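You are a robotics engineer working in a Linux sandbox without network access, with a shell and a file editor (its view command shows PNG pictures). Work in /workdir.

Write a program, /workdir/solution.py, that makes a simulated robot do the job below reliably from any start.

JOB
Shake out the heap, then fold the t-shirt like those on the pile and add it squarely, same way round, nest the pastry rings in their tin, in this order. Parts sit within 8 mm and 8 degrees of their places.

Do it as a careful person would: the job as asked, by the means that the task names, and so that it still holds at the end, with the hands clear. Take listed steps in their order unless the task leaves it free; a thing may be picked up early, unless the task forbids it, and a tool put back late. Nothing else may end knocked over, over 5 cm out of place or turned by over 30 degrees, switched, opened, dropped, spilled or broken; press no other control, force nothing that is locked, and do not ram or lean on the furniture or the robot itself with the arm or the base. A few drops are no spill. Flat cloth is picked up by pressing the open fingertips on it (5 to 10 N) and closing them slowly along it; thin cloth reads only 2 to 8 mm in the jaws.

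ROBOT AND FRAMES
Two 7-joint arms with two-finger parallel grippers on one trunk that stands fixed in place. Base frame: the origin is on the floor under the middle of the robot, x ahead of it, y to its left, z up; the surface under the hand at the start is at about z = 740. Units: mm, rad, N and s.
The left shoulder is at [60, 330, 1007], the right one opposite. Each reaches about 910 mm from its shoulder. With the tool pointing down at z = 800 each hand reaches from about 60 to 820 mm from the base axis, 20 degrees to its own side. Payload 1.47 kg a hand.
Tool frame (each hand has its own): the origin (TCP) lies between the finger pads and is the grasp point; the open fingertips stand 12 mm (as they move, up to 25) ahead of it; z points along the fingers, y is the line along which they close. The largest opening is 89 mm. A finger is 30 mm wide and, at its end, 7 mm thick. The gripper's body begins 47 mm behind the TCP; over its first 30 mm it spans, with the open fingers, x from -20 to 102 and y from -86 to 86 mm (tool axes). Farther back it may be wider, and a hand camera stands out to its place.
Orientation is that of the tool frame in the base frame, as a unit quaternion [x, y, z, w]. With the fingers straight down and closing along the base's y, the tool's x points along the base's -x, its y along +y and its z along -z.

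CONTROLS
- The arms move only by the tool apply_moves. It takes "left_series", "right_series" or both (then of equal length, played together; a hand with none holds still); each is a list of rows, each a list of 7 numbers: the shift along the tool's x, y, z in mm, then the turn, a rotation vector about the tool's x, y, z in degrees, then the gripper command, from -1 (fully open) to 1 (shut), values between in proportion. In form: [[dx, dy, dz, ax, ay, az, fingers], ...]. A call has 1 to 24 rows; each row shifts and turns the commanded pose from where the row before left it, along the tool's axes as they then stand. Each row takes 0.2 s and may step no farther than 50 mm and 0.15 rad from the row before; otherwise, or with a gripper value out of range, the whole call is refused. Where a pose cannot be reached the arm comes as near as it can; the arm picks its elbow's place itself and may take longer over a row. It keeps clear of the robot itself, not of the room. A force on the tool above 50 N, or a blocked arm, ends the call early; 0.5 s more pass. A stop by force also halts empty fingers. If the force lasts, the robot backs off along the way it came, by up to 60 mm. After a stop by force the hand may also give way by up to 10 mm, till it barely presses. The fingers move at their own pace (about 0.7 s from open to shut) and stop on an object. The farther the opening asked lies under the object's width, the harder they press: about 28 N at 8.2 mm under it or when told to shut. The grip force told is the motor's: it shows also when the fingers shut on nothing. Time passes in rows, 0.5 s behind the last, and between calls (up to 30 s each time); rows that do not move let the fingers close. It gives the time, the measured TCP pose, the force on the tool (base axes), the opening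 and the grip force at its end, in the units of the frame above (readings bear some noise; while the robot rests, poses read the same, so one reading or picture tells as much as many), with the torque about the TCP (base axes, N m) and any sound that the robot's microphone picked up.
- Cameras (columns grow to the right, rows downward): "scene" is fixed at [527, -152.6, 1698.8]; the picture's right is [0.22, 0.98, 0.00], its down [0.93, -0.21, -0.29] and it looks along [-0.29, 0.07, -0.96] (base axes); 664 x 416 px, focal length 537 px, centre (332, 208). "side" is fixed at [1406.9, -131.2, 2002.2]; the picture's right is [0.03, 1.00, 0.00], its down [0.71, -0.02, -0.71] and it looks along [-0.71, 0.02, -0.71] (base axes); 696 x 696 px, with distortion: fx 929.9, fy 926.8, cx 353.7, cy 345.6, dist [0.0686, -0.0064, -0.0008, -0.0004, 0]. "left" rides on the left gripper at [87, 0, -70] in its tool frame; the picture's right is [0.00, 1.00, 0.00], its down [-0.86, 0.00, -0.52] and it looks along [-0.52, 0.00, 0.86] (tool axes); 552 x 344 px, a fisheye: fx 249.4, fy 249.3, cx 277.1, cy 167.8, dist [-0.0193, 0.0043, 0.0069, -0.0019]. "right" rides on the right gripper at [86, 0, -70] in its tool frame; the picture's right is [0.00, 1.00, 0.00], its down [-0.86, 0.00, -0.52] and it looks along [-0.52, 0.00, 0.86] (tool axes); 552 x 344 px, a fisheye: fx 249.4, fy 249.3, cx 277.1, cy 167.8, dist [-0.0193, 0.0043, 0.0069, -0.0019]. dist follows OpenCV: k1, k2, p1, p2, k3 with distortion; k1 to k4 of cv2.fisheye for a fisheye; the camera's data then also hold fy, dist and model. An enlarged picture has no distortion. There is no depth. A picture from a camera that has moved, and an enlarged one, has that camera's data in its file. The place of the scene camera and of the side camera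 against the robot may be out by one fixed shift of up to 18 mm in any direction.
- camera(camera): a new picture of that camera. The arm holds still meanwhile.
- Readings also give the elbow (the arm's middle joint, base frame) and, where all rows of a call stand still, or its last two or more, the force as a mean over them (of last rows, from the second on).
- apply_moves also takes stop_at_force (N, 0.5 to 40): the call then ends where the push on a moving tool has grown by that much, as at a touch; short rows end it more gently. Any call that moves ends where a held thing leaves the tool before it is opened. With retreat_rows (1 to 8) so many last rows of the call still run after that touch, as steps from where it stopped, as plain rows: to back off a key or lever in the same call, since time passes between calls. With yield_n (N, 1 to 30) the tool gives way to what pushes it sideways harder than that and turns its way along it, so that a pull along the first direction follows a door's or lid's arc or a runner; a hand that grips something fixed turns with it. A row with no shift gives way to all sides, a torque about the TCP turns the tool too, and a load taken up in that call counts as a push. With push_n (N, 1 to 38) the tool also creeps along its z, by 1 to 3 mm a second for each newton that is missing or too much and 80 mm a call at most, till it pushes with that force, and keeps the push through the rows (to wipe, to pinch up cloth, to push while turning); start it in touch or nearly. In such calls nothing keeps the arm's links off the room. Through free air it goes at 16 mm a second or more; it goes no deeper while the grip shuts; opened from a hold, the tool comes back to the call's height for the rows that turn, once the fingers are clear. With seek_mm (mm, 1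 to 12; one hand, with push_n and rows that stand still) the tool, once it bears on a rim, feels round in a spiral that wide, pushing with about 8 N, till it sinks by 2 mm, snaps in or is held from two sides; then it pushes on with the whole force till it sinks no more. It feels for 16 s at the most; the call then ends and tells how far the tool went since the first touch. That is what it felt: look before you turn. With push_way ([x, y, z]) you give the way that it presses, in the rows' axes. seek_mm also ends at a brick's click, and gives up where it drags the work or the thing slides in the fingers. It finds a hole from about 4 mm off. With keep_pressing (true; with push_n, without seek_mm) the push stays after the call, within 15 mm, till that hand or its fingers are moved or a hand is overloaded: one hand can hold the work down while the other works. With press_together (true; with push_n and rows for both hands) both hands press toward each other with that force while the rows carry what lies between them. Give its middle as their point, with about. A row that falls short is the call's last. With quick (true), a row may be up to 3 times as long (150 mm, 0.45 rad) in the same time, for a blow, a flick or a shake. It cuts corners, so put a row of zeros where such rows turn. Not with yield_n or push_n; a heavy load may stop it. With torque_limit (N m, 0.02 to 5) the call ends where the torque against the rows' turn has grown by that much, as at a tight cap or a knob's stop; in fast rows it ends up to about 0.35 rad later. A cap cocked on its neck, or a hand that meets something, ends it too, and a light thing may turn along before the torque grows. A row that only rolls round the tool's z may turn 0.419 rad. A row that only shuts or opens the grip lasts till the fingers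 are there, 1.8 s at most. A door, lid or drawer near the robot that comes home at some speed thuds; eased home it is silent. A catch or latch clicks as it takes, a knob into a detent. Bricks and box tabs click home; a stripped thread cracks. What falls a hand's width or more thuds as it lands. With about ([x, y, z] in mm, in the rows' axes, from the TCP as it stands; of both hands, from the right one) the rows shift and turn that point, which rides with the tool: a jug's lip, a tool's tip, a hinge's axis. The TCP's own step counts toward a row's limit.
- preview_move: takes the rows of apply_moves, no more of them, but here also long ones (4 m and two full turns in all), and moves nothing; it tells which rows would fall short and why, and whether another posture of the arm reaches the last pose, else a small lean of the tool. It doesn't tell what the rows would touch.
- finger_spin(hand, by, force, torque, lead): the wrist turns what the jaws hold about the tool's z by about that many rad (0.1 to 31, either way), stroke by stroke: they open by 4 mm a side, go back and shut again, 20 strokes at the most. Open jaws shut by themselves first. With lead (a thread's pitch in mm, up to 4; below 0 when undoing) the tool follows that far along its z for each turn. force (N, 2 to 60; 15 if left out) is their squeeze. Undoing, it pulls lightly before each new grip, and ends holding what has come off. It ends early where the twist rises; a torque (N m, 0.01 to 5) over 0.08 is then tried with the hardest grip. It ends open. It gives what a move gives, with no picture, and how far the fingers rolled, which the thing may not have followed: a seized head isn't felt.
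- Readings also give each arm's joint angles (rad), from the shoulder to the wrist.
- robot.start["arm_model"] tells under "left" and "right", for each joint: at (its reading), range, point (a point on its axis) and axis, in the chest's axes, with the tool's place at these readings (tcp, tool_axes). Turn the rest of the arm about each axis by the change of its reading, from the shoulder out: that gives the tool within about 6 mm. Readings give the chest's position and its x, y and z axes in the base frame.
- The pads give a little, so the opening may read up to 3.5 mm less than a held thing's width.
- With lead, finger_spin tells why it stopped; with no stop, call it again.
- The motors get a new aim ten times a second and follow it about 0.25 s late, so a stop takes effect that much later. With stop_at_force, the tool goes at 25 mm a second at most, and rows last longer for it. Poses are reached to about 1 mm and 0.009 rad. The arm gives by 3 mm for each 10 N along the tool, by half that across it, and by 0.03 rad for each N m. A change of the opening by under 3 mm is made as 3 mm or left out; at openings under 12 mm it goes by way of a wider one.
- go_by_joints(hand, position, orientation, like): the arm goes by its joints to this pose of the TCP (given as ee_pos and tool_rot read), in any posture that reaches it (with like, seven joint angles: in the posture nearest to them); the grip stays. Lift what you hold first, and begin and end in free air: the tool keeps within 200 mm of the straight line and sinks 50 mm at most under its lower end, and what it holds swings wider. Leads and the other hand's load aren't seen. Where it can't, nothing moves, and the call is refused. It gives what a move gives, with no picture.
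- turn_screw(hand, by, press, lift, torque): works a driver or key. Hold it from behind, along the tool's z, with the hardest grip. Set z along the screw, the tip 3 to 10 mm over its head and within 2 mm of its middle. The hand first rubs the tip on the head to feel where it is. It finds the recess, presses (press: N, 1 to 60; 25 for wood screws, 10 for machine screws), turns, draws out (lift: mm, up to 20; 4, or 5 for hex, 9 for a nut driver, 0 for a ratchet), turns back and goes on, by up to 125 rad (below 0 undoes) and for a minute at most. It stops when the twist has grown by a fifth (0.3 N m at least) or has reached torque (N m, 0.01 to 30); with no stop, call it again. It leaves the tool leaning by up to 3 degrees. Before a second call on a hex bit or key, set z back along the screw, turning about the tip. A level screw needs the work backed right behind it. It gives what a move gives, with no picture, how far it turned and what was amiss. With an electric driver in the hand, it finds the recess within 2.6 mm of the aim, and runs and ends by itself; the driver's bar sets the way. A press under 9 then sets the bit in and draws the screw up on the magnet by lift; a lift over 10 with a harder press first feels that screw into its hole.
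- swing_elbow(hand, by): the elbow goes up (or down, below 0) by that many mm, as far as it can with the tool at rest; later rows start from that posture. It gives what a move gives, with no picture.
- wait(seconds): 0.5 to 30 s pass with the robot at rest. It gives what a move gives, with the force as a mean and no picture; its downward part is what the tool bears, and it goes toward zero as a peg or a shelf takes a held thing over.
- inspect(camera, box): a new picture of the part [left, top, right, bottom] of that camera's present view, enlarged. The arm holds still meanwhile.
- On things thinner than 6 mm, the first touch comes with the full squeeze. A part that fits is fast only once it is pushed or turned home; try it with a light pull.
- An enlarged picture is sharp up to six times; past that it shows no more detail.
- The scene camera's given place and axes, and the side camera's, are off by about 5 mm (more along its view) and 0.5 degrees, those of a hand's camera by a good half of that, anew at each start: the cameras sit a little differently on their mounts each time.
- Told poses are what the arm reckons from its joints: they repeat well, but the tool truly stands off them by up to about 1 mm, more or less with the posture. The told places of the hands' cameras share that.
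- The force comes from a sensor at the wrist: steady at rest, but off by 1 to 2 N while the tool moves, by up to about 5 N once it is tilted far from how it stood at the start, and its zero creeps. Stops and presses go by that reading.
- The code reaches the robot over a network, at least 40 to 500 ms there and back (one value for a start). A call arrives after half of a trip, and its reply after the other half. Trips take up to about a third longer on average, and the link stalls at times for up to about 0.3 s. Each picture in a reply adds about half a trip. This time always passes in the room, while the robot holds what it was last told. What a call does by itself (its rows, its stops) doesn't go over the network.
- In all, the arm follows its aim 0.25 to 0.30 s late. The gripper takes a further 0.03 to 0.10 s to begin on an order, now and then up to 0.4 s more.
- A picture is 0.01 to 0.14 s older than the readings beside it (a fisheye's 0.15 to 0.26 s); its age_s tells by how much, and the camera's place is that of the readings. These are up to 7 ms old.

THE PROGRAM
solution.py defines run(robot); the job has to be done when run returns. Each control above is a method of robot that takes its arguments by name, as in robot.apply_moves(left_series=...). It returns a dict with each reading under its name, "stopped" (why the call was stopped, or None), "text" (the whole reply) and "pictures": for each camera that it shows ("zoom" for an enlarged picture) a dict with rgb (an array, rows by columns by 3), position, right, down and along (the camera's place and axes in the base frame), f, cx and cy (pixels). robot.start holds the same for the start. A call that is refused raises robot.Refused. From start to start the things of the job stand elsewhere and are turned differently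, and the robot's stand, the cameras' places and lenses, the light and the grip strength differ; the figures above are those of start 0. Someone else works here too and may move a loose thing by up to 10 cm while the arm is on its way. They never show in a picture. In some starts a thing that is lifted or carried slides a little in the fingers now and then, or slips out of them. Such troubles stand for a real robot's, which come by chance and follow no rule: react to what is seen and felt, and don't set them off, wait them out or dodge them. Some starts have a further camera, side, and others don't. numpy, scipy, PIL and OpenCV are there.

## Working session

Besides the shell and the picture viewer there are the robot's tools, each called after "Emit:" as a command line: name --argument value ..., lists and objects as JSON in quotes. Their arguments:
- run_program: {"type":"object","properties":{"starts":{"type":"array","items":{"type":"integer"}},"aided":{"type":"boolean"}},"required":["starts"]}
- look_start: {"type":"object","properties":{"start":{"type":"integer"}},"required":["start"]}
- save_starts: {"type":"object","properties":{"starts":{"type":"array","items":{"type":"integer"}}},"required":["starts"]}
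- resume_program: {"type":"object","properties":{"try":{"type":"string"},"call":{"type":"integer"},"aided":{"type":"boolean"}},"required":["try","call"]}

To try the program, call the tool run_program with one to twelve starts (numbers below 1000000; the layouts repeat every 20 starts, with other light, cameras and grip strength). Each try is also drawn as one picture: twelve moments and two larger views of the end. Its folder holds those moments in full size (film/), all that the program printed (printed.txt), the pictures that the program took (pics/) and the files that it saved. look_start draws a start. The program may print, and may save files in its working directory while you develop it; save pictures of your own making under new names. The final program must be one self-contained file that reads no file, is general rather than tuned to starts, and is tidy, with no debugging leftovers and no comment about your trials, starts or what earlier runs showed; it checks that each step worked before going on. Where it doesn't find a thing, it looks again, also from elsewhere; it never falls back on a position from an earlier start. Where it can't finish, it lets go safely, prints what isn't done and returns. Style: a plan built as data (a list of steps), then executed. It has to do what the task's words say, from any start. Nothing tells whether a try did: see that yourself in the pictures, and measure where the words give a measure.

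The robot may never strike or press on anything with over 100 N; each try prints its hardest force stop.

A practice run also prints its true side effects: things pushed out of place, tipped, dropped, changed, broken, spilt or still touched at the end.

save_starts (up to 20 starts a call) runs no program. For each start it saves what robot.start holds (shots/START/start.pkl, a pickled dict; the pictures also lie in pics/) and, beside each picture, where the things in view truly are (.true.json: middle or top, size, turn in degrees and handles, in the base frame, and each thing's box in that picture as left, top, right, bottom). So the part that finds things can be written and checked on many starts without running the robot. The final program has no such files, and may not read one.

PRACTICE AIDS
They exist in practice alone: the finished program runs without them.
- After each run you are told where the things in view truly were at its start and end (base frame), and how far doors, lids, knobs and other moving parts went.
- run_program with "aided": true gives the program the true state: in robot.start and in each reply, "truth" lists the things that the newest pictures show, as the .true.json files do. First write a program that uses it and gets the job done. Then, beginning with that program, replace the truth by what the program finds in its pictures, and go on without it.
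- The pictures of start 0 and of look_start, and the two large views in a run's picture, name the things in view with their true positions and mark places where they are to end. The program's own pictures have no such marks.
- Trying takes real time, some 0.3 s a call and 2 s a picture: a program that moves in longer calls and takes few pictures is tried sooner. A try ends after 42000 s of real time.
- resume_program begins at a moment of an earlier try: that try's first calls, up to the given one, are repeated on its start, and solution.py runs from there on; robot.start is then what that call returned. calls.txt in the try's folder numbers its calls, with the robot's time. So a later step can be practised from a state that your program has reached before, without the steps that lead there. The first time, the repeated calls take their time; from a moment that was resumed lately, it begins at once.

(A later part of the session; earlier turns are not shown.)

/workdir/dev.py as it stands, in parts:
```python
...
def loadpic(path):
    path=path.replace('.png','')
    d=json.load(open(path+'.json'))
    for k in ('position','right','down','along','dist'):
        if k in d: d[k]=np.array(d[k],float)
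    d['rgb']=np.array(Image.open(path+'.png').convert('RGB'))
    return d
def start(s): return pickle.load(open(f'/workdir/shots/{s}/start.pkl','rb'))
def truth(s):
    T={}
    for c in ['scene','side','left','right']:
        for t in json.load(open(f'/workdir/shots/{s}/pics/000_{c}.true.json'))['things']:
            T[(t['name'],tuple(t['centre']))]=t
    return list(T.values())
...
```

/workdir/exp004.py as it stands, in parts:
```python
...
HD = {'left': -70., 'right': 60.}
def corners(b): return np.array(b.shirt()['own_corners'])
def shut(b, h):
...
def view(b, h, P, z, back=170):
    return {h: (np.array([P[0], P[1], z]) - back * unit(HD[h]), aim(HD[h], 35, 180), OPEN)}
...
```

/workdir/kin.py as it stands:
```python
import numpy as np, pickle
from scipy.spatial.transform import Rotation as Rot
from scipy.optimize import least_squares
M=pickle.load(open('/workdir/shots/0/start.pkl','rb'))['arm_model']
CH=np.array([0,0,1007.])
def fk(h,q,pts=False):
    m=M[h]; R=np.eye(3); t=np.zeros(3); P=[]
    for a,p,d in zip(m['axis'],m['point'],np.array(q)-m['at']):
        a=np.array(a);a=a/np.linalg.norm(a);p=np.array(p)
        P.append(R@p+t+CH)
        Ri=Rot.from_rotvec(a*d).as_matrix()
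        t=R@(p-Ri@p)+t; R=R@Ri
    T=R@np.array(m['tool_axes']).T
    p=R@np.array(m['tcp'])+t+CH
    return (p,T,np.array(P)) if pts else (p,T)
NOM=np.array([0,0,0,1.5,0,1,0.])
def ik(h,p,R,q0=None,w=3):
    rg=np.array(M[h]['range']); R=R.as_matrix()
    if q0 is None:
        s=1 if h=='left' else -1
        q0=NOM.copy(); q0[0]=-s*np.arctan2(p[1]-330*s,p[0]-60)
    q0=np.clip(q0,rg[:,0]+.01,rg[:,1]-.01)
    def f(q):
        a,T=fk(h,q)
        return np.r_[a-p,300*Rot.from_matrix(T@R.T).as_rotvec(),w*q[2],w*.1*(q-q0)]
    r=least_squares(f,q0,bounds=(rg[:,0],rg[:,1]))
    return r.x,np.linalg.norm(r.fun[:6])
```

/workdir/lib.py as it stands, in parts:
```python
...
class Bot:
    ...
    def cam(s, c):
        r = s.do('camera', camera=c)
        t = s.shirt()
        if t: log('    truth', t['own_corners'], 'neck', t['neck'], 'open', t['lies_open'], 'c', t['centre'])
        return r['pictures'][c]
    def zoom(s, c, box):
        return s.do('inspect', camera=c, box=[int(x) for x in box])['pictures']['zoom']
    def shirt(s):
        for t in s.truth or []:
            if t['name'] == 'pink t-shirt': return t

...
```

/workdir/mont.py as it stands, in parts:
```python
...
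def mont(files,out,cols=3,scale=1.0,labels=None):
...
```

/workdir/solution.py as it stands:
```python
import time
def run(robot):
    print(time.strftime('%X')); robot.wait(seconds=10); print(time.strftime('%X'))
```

View /workdir/viz/a.png

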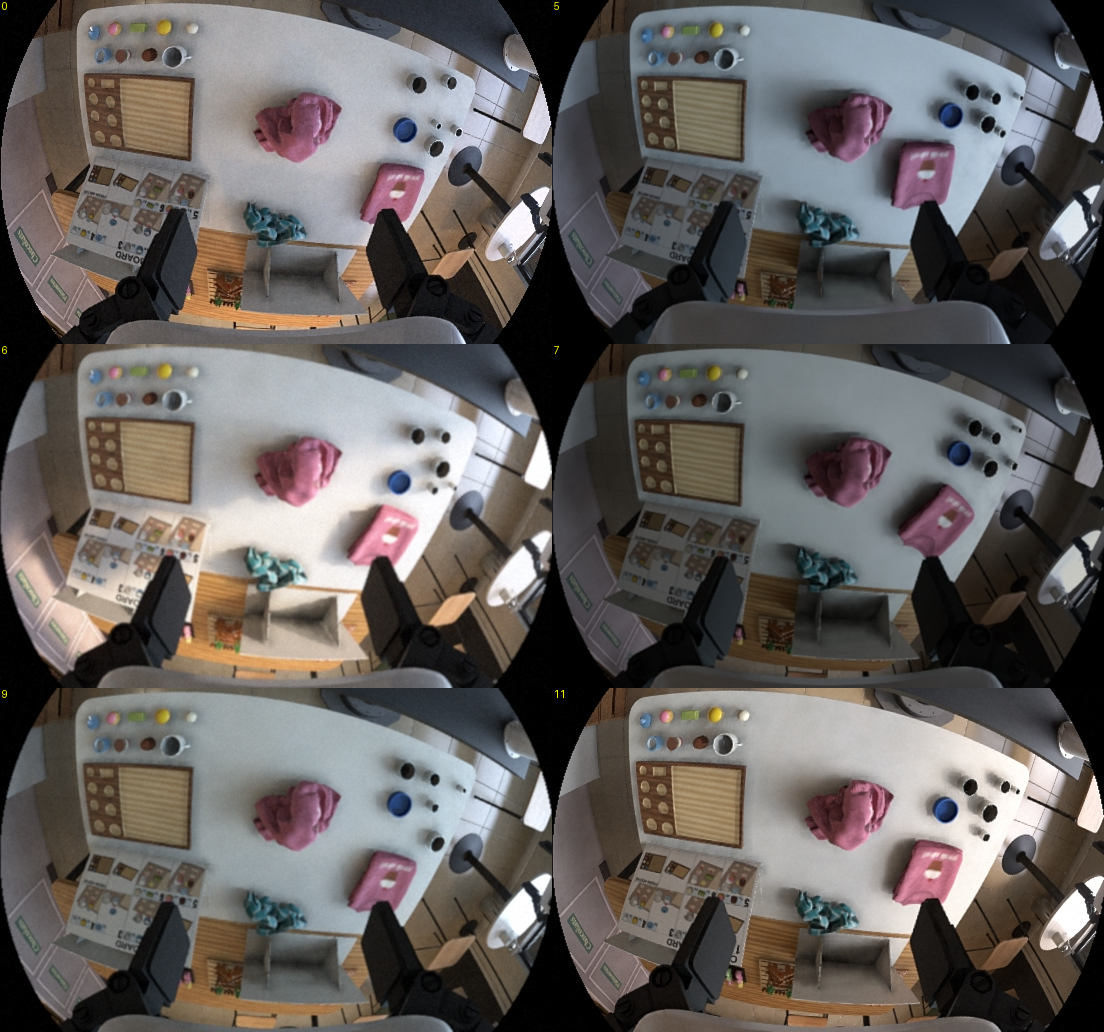

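```bash
cd /workdir && python -c "
from dev import *; from mont import mont
import glob
ims=[]
fs=[sorted(glob.glob(f'runs/003_start{s}/pics/*_zoom.png'))[k] for s,k in ((6,0),(6,1),(7,0),(5,1),(0,0),(11,1))]+[sorted(glob.glob(f'runs/004_start{s}/pics/*zoom.png'))[-1] for s in (5,12)]
for f in fs:
    im=loadpic(f)['rgb']; x=cv2.GaussianBlur(im.astype(np.float32),(0,0),1.5)+8
    m=np.log((x[...,0]+x[...,2])/2/x[...,1])
    print(f,np.percentile(m,[30,50,70]).round(2),np.percentile(m[m>.15],[10,50,90]).round(2))
    o=im.copy(); c,_=cv2.findContours((m>.17).astype(np.uint8),cv2.RETR_LIST,cv2.CHAIN_APPROX_NONE); cv2.drawContours(o,c,-1,(0,255,0),1); ims.append(o)
mont(ims,'viz/a.png',4,.75)
from kin import *
print(np.array(M['left']['range']).round(2).tolist())
for s in (0,1,2,5,9,13): print(s,[ (start(s)[h+'_ee_pos'],np.round(start(s)[h+'_joint angles'],1).tolist()) for h in ('left','right')])
"
```

```text
runs/003_start6/pics/006_zoom.png [-0.    0.    0.01] [0.21 0.32 0.36]
runs/003_start6/pics/008_zoom.png [-0.01 -0.01  0.01] [0.2  0.29 0.32]
runs/003_start7/pics/005_zoom.png [-0.02 -0.02 -0.01] [0.21 0.32 0.38]
runs/003_start5/pics/007_zoom.png [-0.    0.01  0.02] [0.21 0.31 0.33]
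runs/003_start0/pics/005_zoom.png [0.01 0.01 0.02] [0.2  0.34 0.38]
runs/003_start11/pics/007_zoom.png [0.   0.   0.02] [0.2  0.32 0.35]
runs/004_start5/pics/048_zoom.png [-0.01 -0.    0.02] [0.25 0.32 0.35]
runs/004_start12/pics/048_zoom.png [0.01 0.01 0.02] [0.23 0.33 0.36]
[[-3.05, 3.05], [-2.02, 2.06], [-3.05, 3.05], [-0.05, 3.16], [-3.05, 3.05], [-1.66, 3.11], [-3.05, 3.05]]
0 [([388.3, 51.9, 1048.7], [0.6, -0.2, 0.1, 2.0, 0.0, 1.3, -2.4]), ([426.0, -351.9, 1050.7], [-1.0, -0.6, 0.7, 2.2, 0.4, 1.4, 2.7])]
1 [([455.6, 82.3, 1021.0], [0.5, -0.0, 0.1, 1.9, 0.0, 1.3, -2.6]), ([387.5, -252.6, 1094.9], [1.3, -0.7, -0.7, 2.1, -0.4, 1.6, -2.4])]
2 [([456.4, 76.9, 1048.7], [0.5, -0.0, 0.1, 1.8, 0.0, 1.3, -2.6]), ([420.4, -304.6, 1044.5], [1.1, -0.6, -0.8, 2.2, -0.4, 1.4, -2.7])]
5 [([382.4, 84.3, 1114.5], [0.7, -0.2, -0.0, 1.9, -0.0, 1.5, -2.5]), ([458.2, -393.2, 1078.6], [-1.1, -0.4, 0.8, 2.0, 0.3, 1.4, 2.8])]
9 [([388.7, 45.7, 1100.3], [0.6, -0.1, 0.1, 1.8, 0.0, 1.5, -2.4]), ([469.4, -327.2, 1016.6], [1.2, -0.5, -1.0, 2.1, -0.4, 1.3, -2.8])]
13 [([384.2, 75.6, 1112.2], [0.7, -0.2, -0.0, 1.9, -0.0, 1.5, -2.5]), ([342.3, -311.6, 1112.5], [1.1, -0.9, -0.6, 2.2, -0.5, 1.8, -2.5])]
```

View /workdir/viz/a.png

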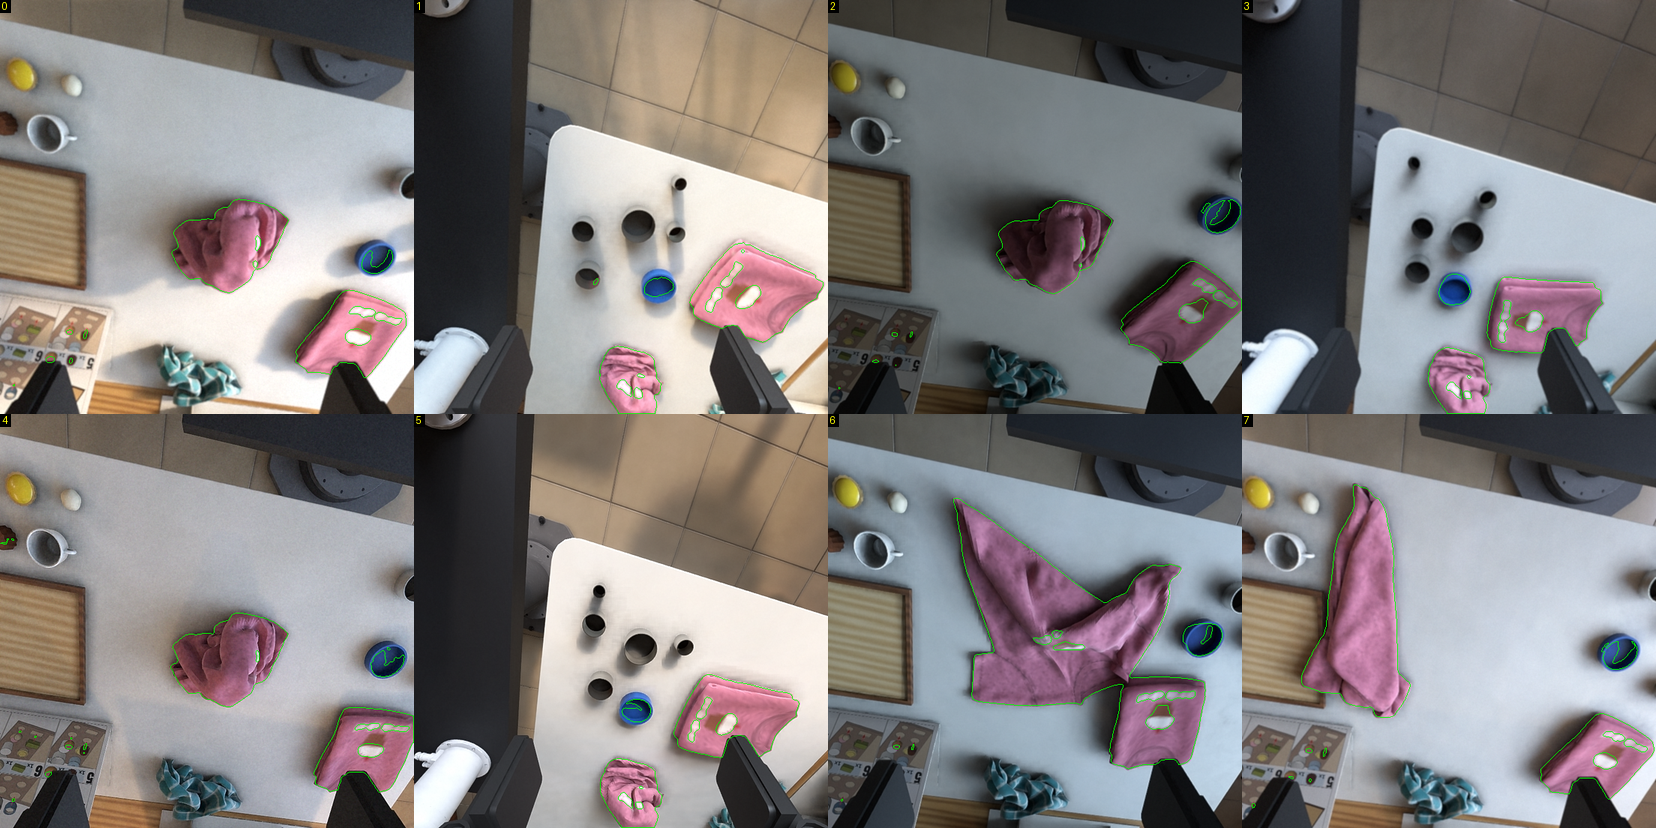

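```bash
cd /workdir && cat > core.py <<'E'
import cv2
import numpy as np
from scipy import ndimage
from scipy.spatial.transform import Rotation

HANDS = ('left', 'right')
SHOULDER = {'left': np.array([60., 330., 1007.]), 'right': np.array([60., -330., 1007.])}
CAMERA_ON_TOOL = np.array([86.5, 0., -70.])
FULL_GAP = 88.7
TABLE = 740.
TIP = 24.
UP = np.array([0., 0., 1.])
POINTING_DOWN = Rotation.from_euler('x', 180, degrees=True)


def unit(degrees):
    return np.array([np.cos(np.radians(degrees)), np.sin(np.radians(degrees))])


def bearing(v):
    return float(np.degrees(np.arctan2(v[1], v[0])))


def length(v):
    return float(np.linalg.norm(v))


def wrap(angle, around=0., period=360.):
    """The angle plus as many periods as bring it nearest to `around`."""
    return around + (angle - around + period / 2) % period - period / 2


def at(xy, z):
    return np.array([xy[0], xy[1], z], float)


def outward(hand, xy):
    return bearing(np.asarray(xy)[:2] - SHOULDER[hand][:2])


def tool_frame(spin, lean):
    """Fingers down, camera toward the bearing `spin`, then the fingers tipped toward `lean` (degrees)."""
    tip = Rotation.from_rotvec([lean[1], -lean[0], 0.], degrees=True)
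    return tip * Rotation.from_euler('z', spin, degrees=True) * POINTING_DOWN


def least_lean(hand, place):
    """How far the tool has to lean outward for the wrist to stay within the arm's length."""
    d = place - SHOULDER[hand]
    leans = np.arange(0., 95., .5)
    s, c = np.sin(np.radians(leans)), np.cos(np.radians(leans))
    wrist = np.hypot(np.hypot(d[0], d[1]) - 76 * c - 269 * s, d[2] + 269 * c - 76 * s)
    return float(leans[np.argmin(np.maximum(wrist, 634.))])


def to(place=None, spin=None, lean=None, gap=None):
    """A goal for one hand; what is left out stays as it is."""
    nan = float('nan')
    return np.r_[[nan] * 3 if place is None else place, nan if spin is None else spin,
                 [nan] * 2 if lean is None else lean, nan if gap is None else gap].astype(float)


class Arms:
    """Moves both hands along paths given in the base frame. A pose is x, y, z, spin, lean (2), gap."""

    def __init__(self, robot):
        self.robot = robot
        self.read = dict(robot.start)
        self.pose = {}
        for hand in HANDS:
            frame = self.frame(hand)
            way = frame.apply(UP)
            lean = np.degrees(np.arccos(np.clip(-way[2], -1, 1))) * unit(bearing(way))
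            spin = bearing((tool_frame(0., lean) * POINTING_DOWN).inv().apply(frame.apply([1., 0., 0.])))
            wrist = outward(hand, self.place(hand)) + np.degrees(self.read[hand + '_joint angles'][6])
            gap = self.opening(hand) if self.read[hand + '_grasp_force'] < 5 else 0.
            self.pose[hand] = to(self.place(hand), wrap(spin, wrist), lean, gap)

    def call(self, name, **arguments):
        reply = getattr(self.robot, name)(**arguments)
        self.read.update(reply)
        return reply

    def place(self, hand):
        return np.array(self.read[hand + '_ee_pos'], float)

    def frame(self, hand):
        return Rotation.from_quat(self.read[hand + '_tool_rot'])

    def opening(self, hand):
        return self.read[hand + '_opening']

    @staticmethod
    def reachable_frame(hand, pose):
        out = unit(outward(hand, pose))
        need = least_lean(hand, pose[:3])
        more = max(0., need - pose[4:6] @ out) if need else 0.
        return tool_frame(pose[3], pose[4:6] + more * out)

    def spread(self, poses, leg, step, turn):
        """The poses, one per row, that lead from `poses` through a leg at the given pace."""
        goals = {h: np.where(np.isnan(leg.get(h, to())), p, leg.get(h, to())) for h, p in poses.items()}
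        share = np.linspace(0, 1, 25)
        cost = np.full(len(share) - 1, 1e-9)
        for h in poses:
            line = poses[h] + share[:, None] * (goals[h] - poses[h])
            frames = Rotation.concatenate([self.reachable_frame(h, p) for p in line])
            cost = np.maximum.reduce([cost, np.linalg.norm(np.diff(line[:, :3], axis=0), axis=1) / step,
                                      (frames[:-1].inv() * frames[1:]).magnitude() / turn])
        rows = max(leg.get('rows', 1), int(np.ceil(cost.sum() - 1e-3)))
        stops = np.interp(np.arange(1, rows + 1) / rows, np.r_[0, np.cumsum(cost)] / cost.sum(), share)
        return [{h: poses[h] + s * (goals[h] - poses[h]) for h in poses} for s in stops]

    def move(self, *legs, step=48., **options):
        """Plays legs ({hand: goal}, with 'rows' to slow one down). Tells whether all of them ran."""
        quick = step > 50 or any(leg.get('step', 0) > 50 for leg in legs)
        most_step, most_turn = (149., .448) if quick else (49.8, .149)
        track = [{h: self.pose[h] for h in HANDS if any(h in leg for leg in legs)}]
        for leg in legs:
            pace = leg.get('step', step)
            track += self.spread(track[-1], leg, pace, min(.4, max(.135, pace / 300)) if quick else .135)
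        if quick:
            options['quick'] = True
        for first in range(1, len(track), 24):
            part = track[first:first + 24]
            series = {}
            for h in part[0]:
                place, frame, rows = self.place(h), self.frame(h), []
                for pose in (poses[h] for poses in part):
                    shift = frame.inv().apply(pose[:3] - place)
                    twist = (frame.inv() * self.reachable_frame(h, pose)).as_rotvec()
                    shift *= most_step / max(most_step, length(shift))
                    twist *= most_turn / max(most_turn, length(twist))
                    rows.append([*shift, *np.degrees(twist), np.clip(1 - 2 * pose[6] / FULL_GAP, -1, 1)])
                    place, frame = place + frame.apply(shift), frame * Rotation.from_rotvec(twist)
                series[h + '_series'] = np.round(rows, 5).tolist()
            stopped = self.call('apply_moves', **series, **options)['stopped']
            for h in part[0]:
                if stopped:
                    poses = [poses[h] for poses in track[first - 1:first + 24]]
                    self.pose[h] = min(poses[::-1], key=lambda p: length(p[:3] - self.place(h))).copy()
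                else:
                    self.pose[h] = part[-1][h].copy()
                if stopped or 'push_n' in options:
                    self.pose[h][:3] = self.place(h)
            if stopped:
                return False
        return True

    def take_posture(self, hand, goal):
        """Goes to a pose with the elbow up and the wrist unwound."""
        out = outward(hand, goal)
        like = np.radians([-out if hand == 'left' else out, -20, 0, 100, 0, 70, goal[3] - out])
        self.call('go_by_joints', hand=hand, position=goal[:3].tolist(), like=like.tolist(),
                  orientation=self.reachable_frame(hand, goal).as_quat().tolist())
        self.pose[hand][:6] = goal[:6]


def viewpoint(xy, height, spin):
    """The goal that puts the hand's camera straight over xy, with the fingers out of its view."""
    lean = 22. * unit(spin)
    return to(at(xy, TABLE + height) - tool_frame(spin, lean).apply(CAMERA_ON_TOOL), spin, lean, FULL_GAP)


def project(picture, points):
    """Pixels of base-frame points in an enlarged (undistorted) picture."""
    d = np.asarray(points, float) - picture['position']
    depth = np.maximum(d @ np.asarray(picture['along']), 1.)
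    return np.stack([picture['f'] * (d @ np.asarray(picture['right'])) / depth + picture['cx'],
                     picture['f'] * (d @ np.asarray(picture['down'])) / depth + picture['cy']], -1)


def unproject(picture, pixels, z):
    """Where the rays through pixels meet the level plane at height z."""
    pixels = np.asarray(pixels, float)
    ray = (np.asarray(picture['along']) + (pixels[..., :1] - picture['cx']) / picture['f'] * picture['right']
           + (pixels[..., 1:] - picture['cy']) / picture['f'] * picture['down'])
    origin = np.asarray(picture['position'], float)
    return origin[:2] + ray[..., :2] * (z - origin[2]) / ray[..., 2:]


class Plan:
    """A picture redrawn as seen from straight above, on the plane at height z."""
    CELL = 2.
    ORIGIN = np.array([150., -760.])
    SHAPE = (380, 500)

    def __init__(self, picture, z):
        cells = np.stack(np.indices(self.SHAPE), -1)
        self.xy = self.ORIGIN + self.CELL * cells
        pixels = project(picture, np.dstack([self.xy, np.full(self.SHAPE, z)])).astype(np.float32)
        smooth = cv2.GaussianBlur(picture['rgb'].astype(np.float32), (0, 0), 1.)
        self.rgb = cv2.remap(smooth, pixels[..., 0], pixels[..., 1], cv2.INTER_LINEAR) + 8
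        red, green, blue = np.moveaxis(self.rgb, -1, 0)
        self.pink = ndimage.binary_opening((red + blue > 2.37 * green) & (red > blue) & (blue > .95 * green))

    def patches(self, mask):
        """The filled patches of a mask that are large enough to be cloth, the largest first."""
        labels, count = ndimage.label(ndimage.binary_fill_holes(ndimage.binary_closing(mask, iterations=2)))
        found = [labels == k for k in range(1, count + 1)]
        return sorted((m for m in found if m.sum() * self.CELL ** 2 > 6000), key=np.sum, reverse=True)
E
python - <<'E'
from kin import *
from core import *
for h in HANDS:
    for p,s in (((417,-370,1200),0),((350,50,1150),-45)):
        q,e=ik(h,np.array(p,float),tool_frame(s,22*unit(s))); print(h,p,round(outward(h,p)),q.round(2),round(e,1))
E
```

```text
left (417, -370, 1200) -63 [ 1.31  0.87 -0.42  0.4  -0.02  1.5   1.05] 105.5
left (350, 50, 1150) -44 [ 0.76 -0.54 -0.    2.15  0.01  1.15 -0.02] 0.0
right (417, -370, 1200) -6 [-0.14 -0.63 -0.    2.06  0.05  1.34 -0.15] 0.0
right (350, 50, 1150) 53 [ 1.11  0.11 -0.    1.41 -0.37  1.74  1.86] 0.0
```

```bash
cd /workdir && python - <<'E'
s=open('core.py').read()
s=s.replace("CAMERA_ON_TOOL =","MIRROR = {'left': 1, 'right': -1}\nCAMERA_ON_TOOL =",1)
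s=s.replace("+ np.degrees(self.read[hand + '_joint angles'][6])","+ MIRROR[hand] * np.degrees(self.read[hand + '_joint angles'][6])")
s=s.replace("[-out if hand == 'left' else out, -20, 0, 100, 0, 70, goal[3] - out]","[-MIRROR[hand] * out, -25, 0, 110, 0, 70, MIRROR[hand] * (goal[3] - out)]")
open('core.py','w').write(s)
E
cat > devlog.py <<'E'
"""development only: a robot wrapper that logs calls and keeps the truth"""
import time, os, json, pickle, numpy as np
_L = None
def log(*a):
    global _L
    if _L is None: _L = open('log.txt', 'w')
    print(*[np.round(x, 1).tolist() if isinstance(x, (np.ndarray, np.floating, float)) else x for x in a], file=_L, flush=True)
class Spy:
    def __init__(s, robot):
        s.r = robot; s.start = robot.start; s.Refused = robot.Refused; s.n = 0; s.truth = {}; s.t = 0; s.keep(robot.start)
    def keep(s, r):
        for t in r.get('truth') or []:
            k = t['name']
            if k.startswith('folded'): k += ' top' if t['centre'][2] > 760 else ' low'
            s.truth[k] = t
    def __getattr__(s, name):
        f = getattr(s.r, name)
        def g(**k):
            t0 = time.time(); s.n += 1
            r = f(**k); s.keep(r); s.t = r.get('time', s.t)
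            opts = {a: b for a, b in k.items() if not a.endswith('series') and a not in ('orientation', 'like', 'position')}
            log('#%d %s %.0fs t=%s' % (s.n, name, time.time() - t0, s.t), opts, 'STOP ' + str(r['stopped']) if r['stopped'] else '')
            for h in ('left', 'right'):
                if h + '_series' in k or k.get('hand') == h:
                    log('    ', h, len(k.get(h + '_series', [])), r[h + '_ee_pos'], 'F', r[h + '_wrist_force'], 'open', r[h + '_opening'], 'q', np.array(r[h + '_joint angles']))
            if 'short' in r.get('text', '') or r['stopped']: log('     text:', r['text'][:260].replace('\n', ' | '))
            if name in ('camera', 'inspect'):
                t = s.truth.get('pink t-shirt')
                if t and r.get('truth'): log('     truth', json.dumps({a: b for a, b in t.items() if a not in ('name', 'box')}).replace('.0', ''))
            return r
        return g
def start_number(): return int(os.getcwd().split('start')[-1])
E
cat > exp007.py <<'E'
import sys, traceback; sys.path.insert(0, '/workdir')
from core import *
from devlog import *
FAST, BRISK = 125., 80.
L, R = 'left', 'right'
class Fail(Exception): pass
class Job:
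    def __init__(s, robot, S):
        s.spy = Spy(robot); s.a = Arms(s.spy); s.S = S
        s.side = 'side' if 'side' in robot.start['pictures'] else 'scene'
        s.W, s.F, s.along, s.scoop = {0: (40, 7, 0, 55), 1: (40, 7, 1, 10), 2: (52, 7, 0, 55), 3: (30, 9, 0, 35), 4: (52, 9, 1, 10), 5: (40, 6, 0, 35), 6: (40, 9, 1, 55)}[S % 7]
        t = s.spy.truth['folded pink t-shirt top']; s.pile = np.array(t['centre'][:2]); s.pile_dir = t['yaw'] + 90
    def T(s): return s.spy.truth['pink t-shirt']
    def C(s): return np.array(s.T()['own_corners'])[:, :2]
    def snap(s): s.a.call('camera', camera=s.side)
    def look(s, hand=R, xy=(470, -370), h=560, spin=0., z=744, pre=()):
        s.a.move(*pre, {hand: viewpoint(xy, h, spin)}, step=FAST)
        s.pic = s.a.call('inspect', camera=hand, box=[147, 3, 407, 263])['pictures']['zoom']
        p = Plan(s.pic, z); d = p.xy - s.pile; u = unit(s.pile_dir)
        pile = (abs(d @ u) < 140) & (abs(d @ [-u[1], u[0]]) < 112)
        f = p.patches(p.pink & ~pile)
        s.plan = p; s.mask = f[0] if f else p.pink
        s.pts = p.xy[s.mask]
        return s.pts
    def near(s, xy):
        d = np.linalg.norm(s.C() - np.asarray(xy)[:2], axis=1); k = int(np.argmin(d)); return k, d[k]
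    def held(s, hand):
        c = np.array(s.T()['own_corners']); d = np.linalg.norm(c - s.a.place(hand), axis=1); k = int(np.argmin(d)); return k, round(float(d[k]))
    def holds(s, hand): return s.a.opening(hand) > .7
    def pinch(s, grips, W=None, z=0):
        W = W or s.W; over, down = {}, {}
        for h, (xy, closing, *pref) in grips.items():
            spin = wrap(closing + 90, pref[0] if pref else outward(h, xy), 180)
            need = least_lean(h, at(xy, 765)); c = unit(spin) @ unit(outward(h, xy))
            lean = np.clip(need / c * 1.05, -35, 35) if need else 0.
            tcp = at(xy, TABLE + z + 9 + 15 * abs(np.sin(np.radians(lean)))) - TIP * tool_frame(spin, lean * unit(spin)).apply(UP)
            over[h] = to(tcp + 60 * UP, spin, lean * unit(spin), W); down[h] = to(tcp)
            log('pinch', h, np.array(xy), 'spin', spin, 'lean', float(lean), 'W', W)
        s.a.move(over, {**down, 'step': 35}, step=FAST)
        p = {h: s.a.pose[h][:3].copy() for h in grips}
        legs = [{**{h: to() for h in grips}, 'rows': 5}]
        for i, g in enumerate([*np.arange(W - 6, 11, -6.), 0, 0, 0]):
            legs.append({h: to(p[h] + at(unit(s.a.pose[h][3]), 0) * .3 * (1 - i % 2), gap=g) for h in grips})
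        s.a.move(*legs, push_n=s.F)
        log('pinched', {h: s.a.opening(h) for h in grips})
        return all(s.holds(h) for h in grips)
    def pinch_try(s, grips, inward, **k):
        for n in range(3):
            if s.pinch(grips, **k): return
            grips = {h: (g[0] + 10 * inward[h], *g[1:]) for h, g in grips.items() if not s.holds(h)}
            s.snap(); k['W'] = 60
            s.a.move({h: to(s.a.place(h) + 30 * UP, gap=60) for h in grips})
        raise Fail('pinch')
    def tip(s, hand, origin):
        d = np.linalg.norm(s.pts - origin, axis=1); t = s.pts[np.argmax(d)]
        inward = s.pts[np.linalg.norm(s.pts - t, axis=1) < 50].mean(0) - t; inward /= length(inward)
        log('tip', t, 'dist', d.max(), 'truth', s.near(t))
        s.corner(hand, t, inward)
    def corner(s, hand, t, inward):
        if s.along: s.pinch_try({hand: (t + (s.W / 2 + 8) * inward, bearing(inward))}, {hand: inward})
        else: s.pinch_try({hand: (t + 25 * inward, bearing(inward) + 90)}, {hand: inward})
    def release(s, hands):
        return [{**{h: to(s.a.pose[h][:3] + UP * .5, gap=40) for h in hands}, 'rows': 3}, {**{h: to(s.a.pose[h][:3] + UP * 70) for h in hands}, 'step': 35}]
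    def go(s, *legs, **k):
        if not s.a.move(*legs, **k): s.snap(); raise Fail('stopped')
    def shake(s, goals, way):
        return [{**{h: to(p + k * np.array(way, float)) for h, p in goals.items()}, 'step': 140} for k in (1, -1, 1, -1, 0)]
    def stretch(s, most):
        a = s.a; pl, pr = a.place(L), a.place(R); d = length(pl - pr); u = (pl - pr) / d
        if most > d + 2: a.move({L: to(pl + u * (most - d) / 2), R: to(pr - u * (most - d) / 2)}, step=6, stop_at_force=4)
        e = length(a.place(L) - a.place(R)); log('stretch', d, '->', e, 'open', a.opening(L), a.opening(R)); return e
    def raise_both(s, d, z, spins=(None, None), yc=-365):
        a = s.a; pl, pr = a.place(L), a.place(R); zz = max(pl[2], pr[2], 880)
        if abs(pl[2] - pr[2]) > 60: first = {L: to(pl), R: to(at(pr, pl[2]))}
        else: first = {L: to(at(pl, zz)), R: to(at(pr, zz))}
        s.go(first, {L: to([450, yc + d / 2, z], spins[0], (0, 0)), R: to([450, yc - d / 2, z], spins[1], (0, 0))}, step=BRISK)
    def lay_both(s, start, end):
        a = s.a
        s.go(*s.shake({h: a.pose[h][:3] for h in HANDS}, (45, 0, 0)), {h: to(p) for h, p in zip(HANDS, start)}, {L: to(), 'rows': 2}, step=60)
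        s.snap()
        s.go({h: to(p) for h, p in zip(HANDS, end)})
    def unfold(s):
        a = s.a
        a.take_posture(R, viewpoint((470, -370), 560, 0.)); a.take_posture(L, viewpoint((370, 20), 460, -45.))
        c = s.look(z=790).mean(0); log('heap', c, s.T()['centre'])
        s.go({R: to(at(c, 900), 0, (0, 0))}, {R: to(at(c, 833)), 'step': 35}, {R: to(at(c, 832), gap=0)}, {R: to(at(c, 830)), 'rows': 4}, step=FAST)
        top = np.array([420, -290, 1150.]); end = np.array([480, -520, 775.])
        s.go({R: to(at(c, 980))}, {R: to(top)}, *s.shake({R: top}, (0, 0, 50)), {R: to([330, -170, 1080]), 'step': 45}, {R: to(), 'rows': 2}, step=BRISK)
        s.snap()
        s.go({R: to(end)})
        s.look(pre=s.release([R]))
        a.move({R: to([330, -520, 1100])}, step=FAST)
        s.tip(L, end[:2])
        p = a.place(L); top = np.array([480, -290, 1320.])
        s.go({L: to(at(p, 900))}, {L: to(top, -55, (0, 0))}, *s.shake({L: top}, (0, 0, 45)), {L: to([540, -350, 1270]), 'step': 40}, {L: to(), 'rows': 2}, step=BRISK)
        s.snap()
        s.go({L: to([260, -150, 950])})
        s.look(xy=(490, -390)); log('left holds', s.held(L))
        s.tip(R, np.array([260, -150.]))
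        for n in range(4):
            d = min(length(a.place(L) - a.place(R)), 420)
            s.raise_both(d, 1180, (-55, 0))
            d = min(s.stretch(d + 90) - 15, 450)
            s.snap(); kl, kr = s.held(L), s.held(R); log('HOLD', kl, kr)
            tee = kl[0] > 1 and kr[0] > 1
            if tee: s.lay_both(([650, -365 + d / 2, 1120], [650, -365 - d / 2, 1120]), ([235, -170, 772], [235, -555, 772]))
            else: s.lay_both(([660, -375 + d / 2, 1120], [610, -375 - d / 2, 1120]), ([290, -155, 775], [235, -565, 772]))
            if tee: break
            s.look(pre=s.release([R]))
            k = 5 - kl[0] if kl[0] > 1 else 3 - kl[0]
            if kl[0] < 2: raise Fail('left holds a hem')
            c = s.C()[k]; near = s.pts[np.linalg.norm(s.pts - c, axis=1) < 60]; inward = near.mean(0) - c; inward /= length(inward)
            near = s.pts[np.linalg.norm(s.pts - c, axis=1) < 35]; t = near[np.argmin(near @ inward)]
            inward = s.pts[np.linalg.norm(s.pts - t, axis=1) < 50].mean(0) - t; inward /= length(inward)
            log('sleeve', k, c, t); s.corner(R, t, inward)
        else: raise Fail('no T')
        s.look(pre=s.release(HANDS) + [{L: to([300, -50, 1000]), R: to([300, -480, 1000])}])
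        for n in range(2):
            c = s.C()[:2]; kl = int(np.argmax(c[:, 1])); v = c[kl] - c[1 - kl]; v /= length(v); u = np.array([v[1], -v[0]])
            grips, inward = {}, {}
            for h, k, sg in ((L, kl, 1), (R, 1 - kl, -1)):
                near = s.pts[np.linalg.norm(s.pts - c[k], axis=1) < 55]; t = near[np.argmax(near @ (u + sg * v))]
                grips[h] = (t - (s.W / 2 + 8) * u - 21 * sg * v, bearing(u), -80); inward[h] = -u
                log('hem', h, k, c[k], t)
            s.pinch_try(grips, inward)
            d = length(a.place(L) - a.place(R)) - 10
            s.raise_both(d, 1220, (-90, -90)); d = s.stretch(d + 70) - 5
            yl, yr = -362 + d / 2, -362 - d / 2
            s.toward = kl == 1
            if s.toward: s.lay_both(([720, yl, 1170], [720, yr, 1170]), ([250, yl, 770], [250, yr, 770]))
            else: s.lay_both(([220, yl, 1170], [220, yr, 1170]), ([675, yl, 779], [675, yr, 779]))
            s.look(pre=s.release(HANDS) + [{L: to([330, 0, 1050], -50), R: to([450, -450, 1000])}])
            log('FLAT', 'toward' if s.toward else 'away', s.T()['lies_open']); return
    def frame(s):
        c = s.C(); n = np.array(s.T()['neck'][:2]); m = c[:2].mean(0); u = (n - m) / length(n - m); v = np.array([-u[1], u[0]])
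        q = (s.pts - m) @ np.array([u, v]).T; band = q[abs(q[:, 1]) < 70, 0]
        s.o = m + u * band.min(); s.u, s.v = u, v; s.len = band.max() - band.min(); log('frame', s.o, bearing(u), 'len', s.len)
    def local(s): return (s.pts - s.o) @ np.array([s.u, s.v]).T
    def world(s, u, v): return s.o + u * s.u + v * s.v
    def arc(s, p0, p1, rise, z1):
        n = max(5, int(length(p1 - p0) / 22)); legs = []
        for t in np.linspace(0, np.pi, n + 1)[1:]:
            legs.append({R: to(at(p0 + (p1 - p0) * (1 - np.cos(t)) / 2, 768 + (z1 - 768) * t / np.pi + rise * np.sin(t)))})
        s.go(*legs)
    def fold_in(s, t, sg, line, inset_u=0):
        g = np.array([t[0] + inset_u, t[1] - sg * (s.W / 2 + 8)]); p0 = s.world(*g)
        s.pinch_try({R: (p0, bearing(s.v))}, {R: -sg * s.v})
        rho = abs(g[1]) - line; p1 = s.world(g[0], sg * (line - rho + 4))
        s.arc(p0, p1, .6 * rho, 778)
        s.look(pre=s.release([R]))
    def fold(s):
        s.frame()
        for sg in (1, -1):
            q = s.local(); q = q[q[:, 0] > 200]; t = q[np.argmax(sg * q[:, 1])]; log('sleeve fold', sg, t)
            if sg * t[1] > 125: s.fold_in(t, sg, 90)
            q = s.local(); q = q[q[:, 0] < 120]; t = q[np.argmax(sg * q[:, 1] - q[:, 0])]; log('hem fold', sg, t)
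            if sg * t[1] > 110: s.fold_in(t, sg, 76, 22)
        for n in range(3):
            q = s.local(); t = q[np.argmax(abs(q[:, 1]))]; log('widest', t)
            if abs(t[1]) < 120: break
            s.fold_in(t, np.sign(t[1]), 80)
        q = s.local(); band = q[abs(q[:, 1]) < 40, 0]; top = q[abs(q[:, 1]) < 80, 0].max(); u0 = band.min() + s.W / 2 + 8
        p0 = s.world(u0, 0); s.pinch_try({R: (p0, bearing(s.u))}, {R: s.u}, z=5)
        s.arc(p0, s.world(top - 28 - s.W / 2 - 8, 0), 130, 785)
        s.look(pre=s.release([R]), xy=s.world(320, 0), h=420, z=750); s.snap()
    def carry(s):
        a = s.a; q = s.local(); mid = (np.percentile(q[:, 1], 3) + np.percentile(q[:, 1], 97)) / 2
        edge = q[abs(q[:, 1] - mid) < 30, 0].min(); log('packet', q.min(0), q.max(0), 'edge', edge, mid)
        d = s.u; E = s.world(edge, mid); spin = 90. + wrap(bearing(d), 0, 180); tilt = s.scoop
        sn, cs = np.sin(np.radians(tilt)), np.cos(np.radians(tilt))
        def low(tipxy, g, z=TABLE, sn=sn, cs=cs, d=d):
            return at(tipxy + d * (g / 2 * cs - TIP * sn), z + TIP * cs + (g / 2 + 7) * sn)
        if tilt == 10:
            g = 56; p = low(E - 2 * d, g, TABLE + 14)
            s.go({R: to(p + 60 * UP, spin, tilt * d, g)}, {R: to(p), 'step': 35}, step=FAST)
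            legs = [{R: to(), 'rows': 6}] + [{R: to(p + at(s.v, 0) * .3 * (1 - i % 2), gap=w)} for i, w in enumerate([*np.arange(g - 6, 11, -6.), 0, 0, 0])]
            a.move(*legs, push_n=8); bite = 20
        else:
            g = 44 if tilt == 55 else 36; p = low(E - 14 * d, g, TABLE + 8)
            s.go({R: to(p + 60 * UP, spin, tilt * d, g)}, {R: to(p), 'step': 35}, step=FAST)
            a.move({R: to(p - 14 * UP)}, step=3, stop_at_force=3); z = a.place(R)[2] - (p[2] - 748) + .5; log('touch', z); z = min(z, 744)
            s.go({R: to(low(E - 14 * d, g, z))}, {R: to(low(E + 28 * d, g, z))}); s.snap(); a.call('camera', camera=R)
            s.go({R: to(low(E + 30 * d, 10, z + 1), gap=10), 'rows': 4}, {R: to(low(E + 30 * d, 10, z + 2), gap=0), 'rows': 3}); bite = 24
        log('packet grip', a.opening(R))
        if not s.holds(R): s.snap(); raise Fail('packet grip')
        p = a.place(R); D = unit(s.pile_dir); final = s.pile_dir + (-90 if s.toward else 90)
        s.go({R: to(at(p[:2] + 50 * d, 880), lean=25 * d)}, {R: to(at(p[:2] + 130 * d, 1060), lean=(0, 0))}); s.snap()
        far = s.pile + 135 * D
        s.go({R: to(at(s.pile * .5 + p[:2] * .5 + 60 * D, 1060), final), 'rows': 14}, {R: to(at(far, 1040), lean=25 * D)}, {R: to(), 'rows': 3}, step=40); s.snap()
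        s5 = np.sqrt(.5); Ef = s.pile - (114.5 - bite) * D
        s.go({R: to(at(far - 10 * D, 1000)), 'step': 25}, {R: to(low(Ef, 8, 786, s5, s5, D), lean=45 * D)}, step=35); s.snap()
        s.go({R: to(low(Ef, 30, 784, s5, s5, D), gap=30), 'rows': 3}, {R: to(low(Ef - 45 * D, 30, 784, s5, s5, D))}, {R: to(low(Ef - 60 * D, 30, 880, s5, s5, D))}, step=25)
        s.look(xy=s.pile, h=400, spin=outward(R, s.pile), z=790); s.snap()
def run(robot):
    j = Job(robot, start_number())
    try: j.unfold(); j.fold(); j.carry(); print('done')
    except Exception as e: log(traceback.format_exc()); print('error', repr(e)[:40])
E
cat > fake.py <<'E'
"""offline stand-in for the robot: checks row limits and reach only"""
import numpy as np, glob
from scipy.spatial.transform import Rotation as Rot
from dev import start, truth, loadpic
from kin import ik, fk
class Fake:
    class Refused(Exception): pass
    def __init__(s,S,pic=None):
        s.start=start(S); s.start['truth']=truth(S); s.d=dict(s.start); s.d.pop('truth'); s.d.pop('pictures'); s.d.update(stopped=None,text=''); s.t=0; s.n=0
        s.q={h:np.array(s.d[h+'_joint angles']) for h in ('left','right')}; s.pic=pic
    def apply_moves(s,left_series=None,right_series=None,quick=False,**k):
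        m=3 if quick else 1; n=0; s.n+=1
        if left_series and right_series: assert len(left_series)==len(right_series)
        for h,rows in (('left',left_series),('right',right_series)):
            if not rows: continue
            assert 1<=len(rows)<=24; n=len(rows)
            p=np.array(s.d[h+'_ee_pos']);R=Rot.from_quat(s.d[h+'_tool_rot']); worst=0; j7=0
            for r in rows:
                assert np.linalg.norm(r[:3])<=50*m and np.radians(np.linalg.norm(r[3:6]))<=.15*m and abs(r[6])<=1
                p=p+R.apply(r[:3]);R=R*Rot.from_rotvec(np.radians(r[3:6]))
                q0=s.q[h].copy(); q0[3]=max(q0[3],.6)
                s.q[h],e=ik(h,p,R,q0,w=1); j7=max(j7,abs(s.q[h][6]),abs(s.q[h][4]))
                if e>worst: worst=e; at=(p.round(),s.q[h].round(2))
            if worst>2 or j7>2.8: print('  call',s.n,'reach',h,round(worst),round(j7,2),at)
            s.d[h+'_ee_pos']=p.round(1).tolist();s.d[h+'_tool_rot']=R.as_quat().tolist();s.d[h+'_joint angles']=s.q[h].tolist()
            s.d[h+'_opening']=max(3.,(1-rows[-1][6])*44.35)
        s.t+=n*.2+.8; s.d['time']=round(s.t,1); return dict(s.d)
    def go_by_joints(s,hand,position,orientation,like):
        s.n+=1; s.q[hand],e=ik(hand,np.array(position),Rot.from_quat(orientation),np.array(like))
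        if e>2: print('  reach joints',hand,e)
        s.d[hand+'_ee_pos']=position;s.d[hand+'_tool_rot']=orientation;s.d[hand+'_joint angles']=s.q[hand].tolist(); return dict(s.d)
    def wait(s,seconds): s.n+=1; s.t+=seconds; return dict(s.d)
    def camera(s,camera):
        s.n+=1; s.t+=.5; return {'stopped':None,'text':'','pictures':{camera:s.start['pictures'].get(camera)}}
    def inspect(s,camera,box):
        s.n+=1; s.t+=.5; r={'stopped':None,'text':'','pictures':{}}
        r['pictures']['zoom']=s.pic(s,r); return r
E
mkdir -p /tmp/t/x_start0 && cat > /tmp/t/test007.py <<'E'
import sys; sys.path.insert(0,'/workdir')
import numpy as np, cv2
from fake import Fake; import exp007 as X
from dev import project
def shirt(o,ang,kl):
    H=np.array([(0,148),(0,-148),(250,-148),(235,-195),(330,-250),(430,-53),(430,53),(330,250),(235,195),(250,148)],float)
    u=X.unit(ang); v=np.array([-u[1],u[0]]); P=o+H@np.array([u,v]); c=P[[0,1,4,7]] if kl==0 else P[[1,0,7,4]]
    return P,c,o+415*u
for kl in (0,1):
    seq=[(np.array([[440,-280],[440,-380],[540,-380],[540,-280.]]),None),(np.array([[480,-520],[350,-300],[377,-260],[430,-300.]]),None),(np.array([[260,-150],[450,-350],[520,-340],[500,-280.]]),None)]
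    P,c,n=shirt(np.array([560,-362.]),180,kl); seq+= [(P,c,n)]
    P,c,n=shirt(np.array([240,-362.]),0,0) if kl==0 else shirt(np.array([690,-362.]),180,0); seq+=[(P,c,n)]*8
    P=np.array([[460,-270],[460,-455],[680,-455],[680,-270.]]) if kl==0 else np.array([[470,-270],[470,-455],[250,-455],[250,-270.]]); seq+=[(P,c,n)]*3
    it=iter(seq)
    def pic(s,r):
        e=next(it); p=dict(position=np.array([470,-370,1400.]),right=np.array([0,-1.,0]),down=np.array([-1.,0,0]),along=np.array([0,0,-1.]),f=500,cx=276,cy=276)
        im=np.full((552,552,3),180,np.uint8); cv2.fillPoly(im,[project(p,np.c_[e[0],np.full(len(e[0]),744)]).astype(np.int32)],(160,85,110)); p['rgb']=im
        if e[1] is not None: r['truth']=[dict(name='pink t-shirt',own_corners=np.c_[e[1],[742]*4].tolist(),neck=[*e[2],742],lies_open=1,centre=[0,0,0])]
        return p
    f=Fake(0,pic); j=X.Job(f,kl); j.held=lambda h:(2,0) if h=='left' else (3,0)
    j.unfold(); j.fold(); j.carry(); print('t',f.t,f.n,j.toward)
E
cd /tmp/t/x_start0 && time python ../test007.py
```

```text
  call 90 reach right 0 3.05 (array([587.,  25., 832.]), array([ 1.3 ,  0.65, -0.78,  2.02, -0.8 ,  0.01,  3.05]))
t 191.7999999999999 95 True
t 185.2 90 False
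real	0m43.540s
user	0m42.555s
sys	0m0.327s
```

```bash
cd /workdir && python - <<'E'
s=open('exp007.py').read()
s=s.replace("spin = 90. + wrap(bearing(d), 0, 180)","spin = wrap(bearing(d) - 90)").replace("final = s.pile_dir + (-90 if s.toward else 90)","final = s.pile_dir + 90")
open('exp007.py','w').write(s)
E
cd /tmp/t/x_start0 && python ../test007.py && cp /workdir/exp007.py /workdir/solution.py
```

```text
t 191.5999999999999 95 True
t 185.2 90 False
```

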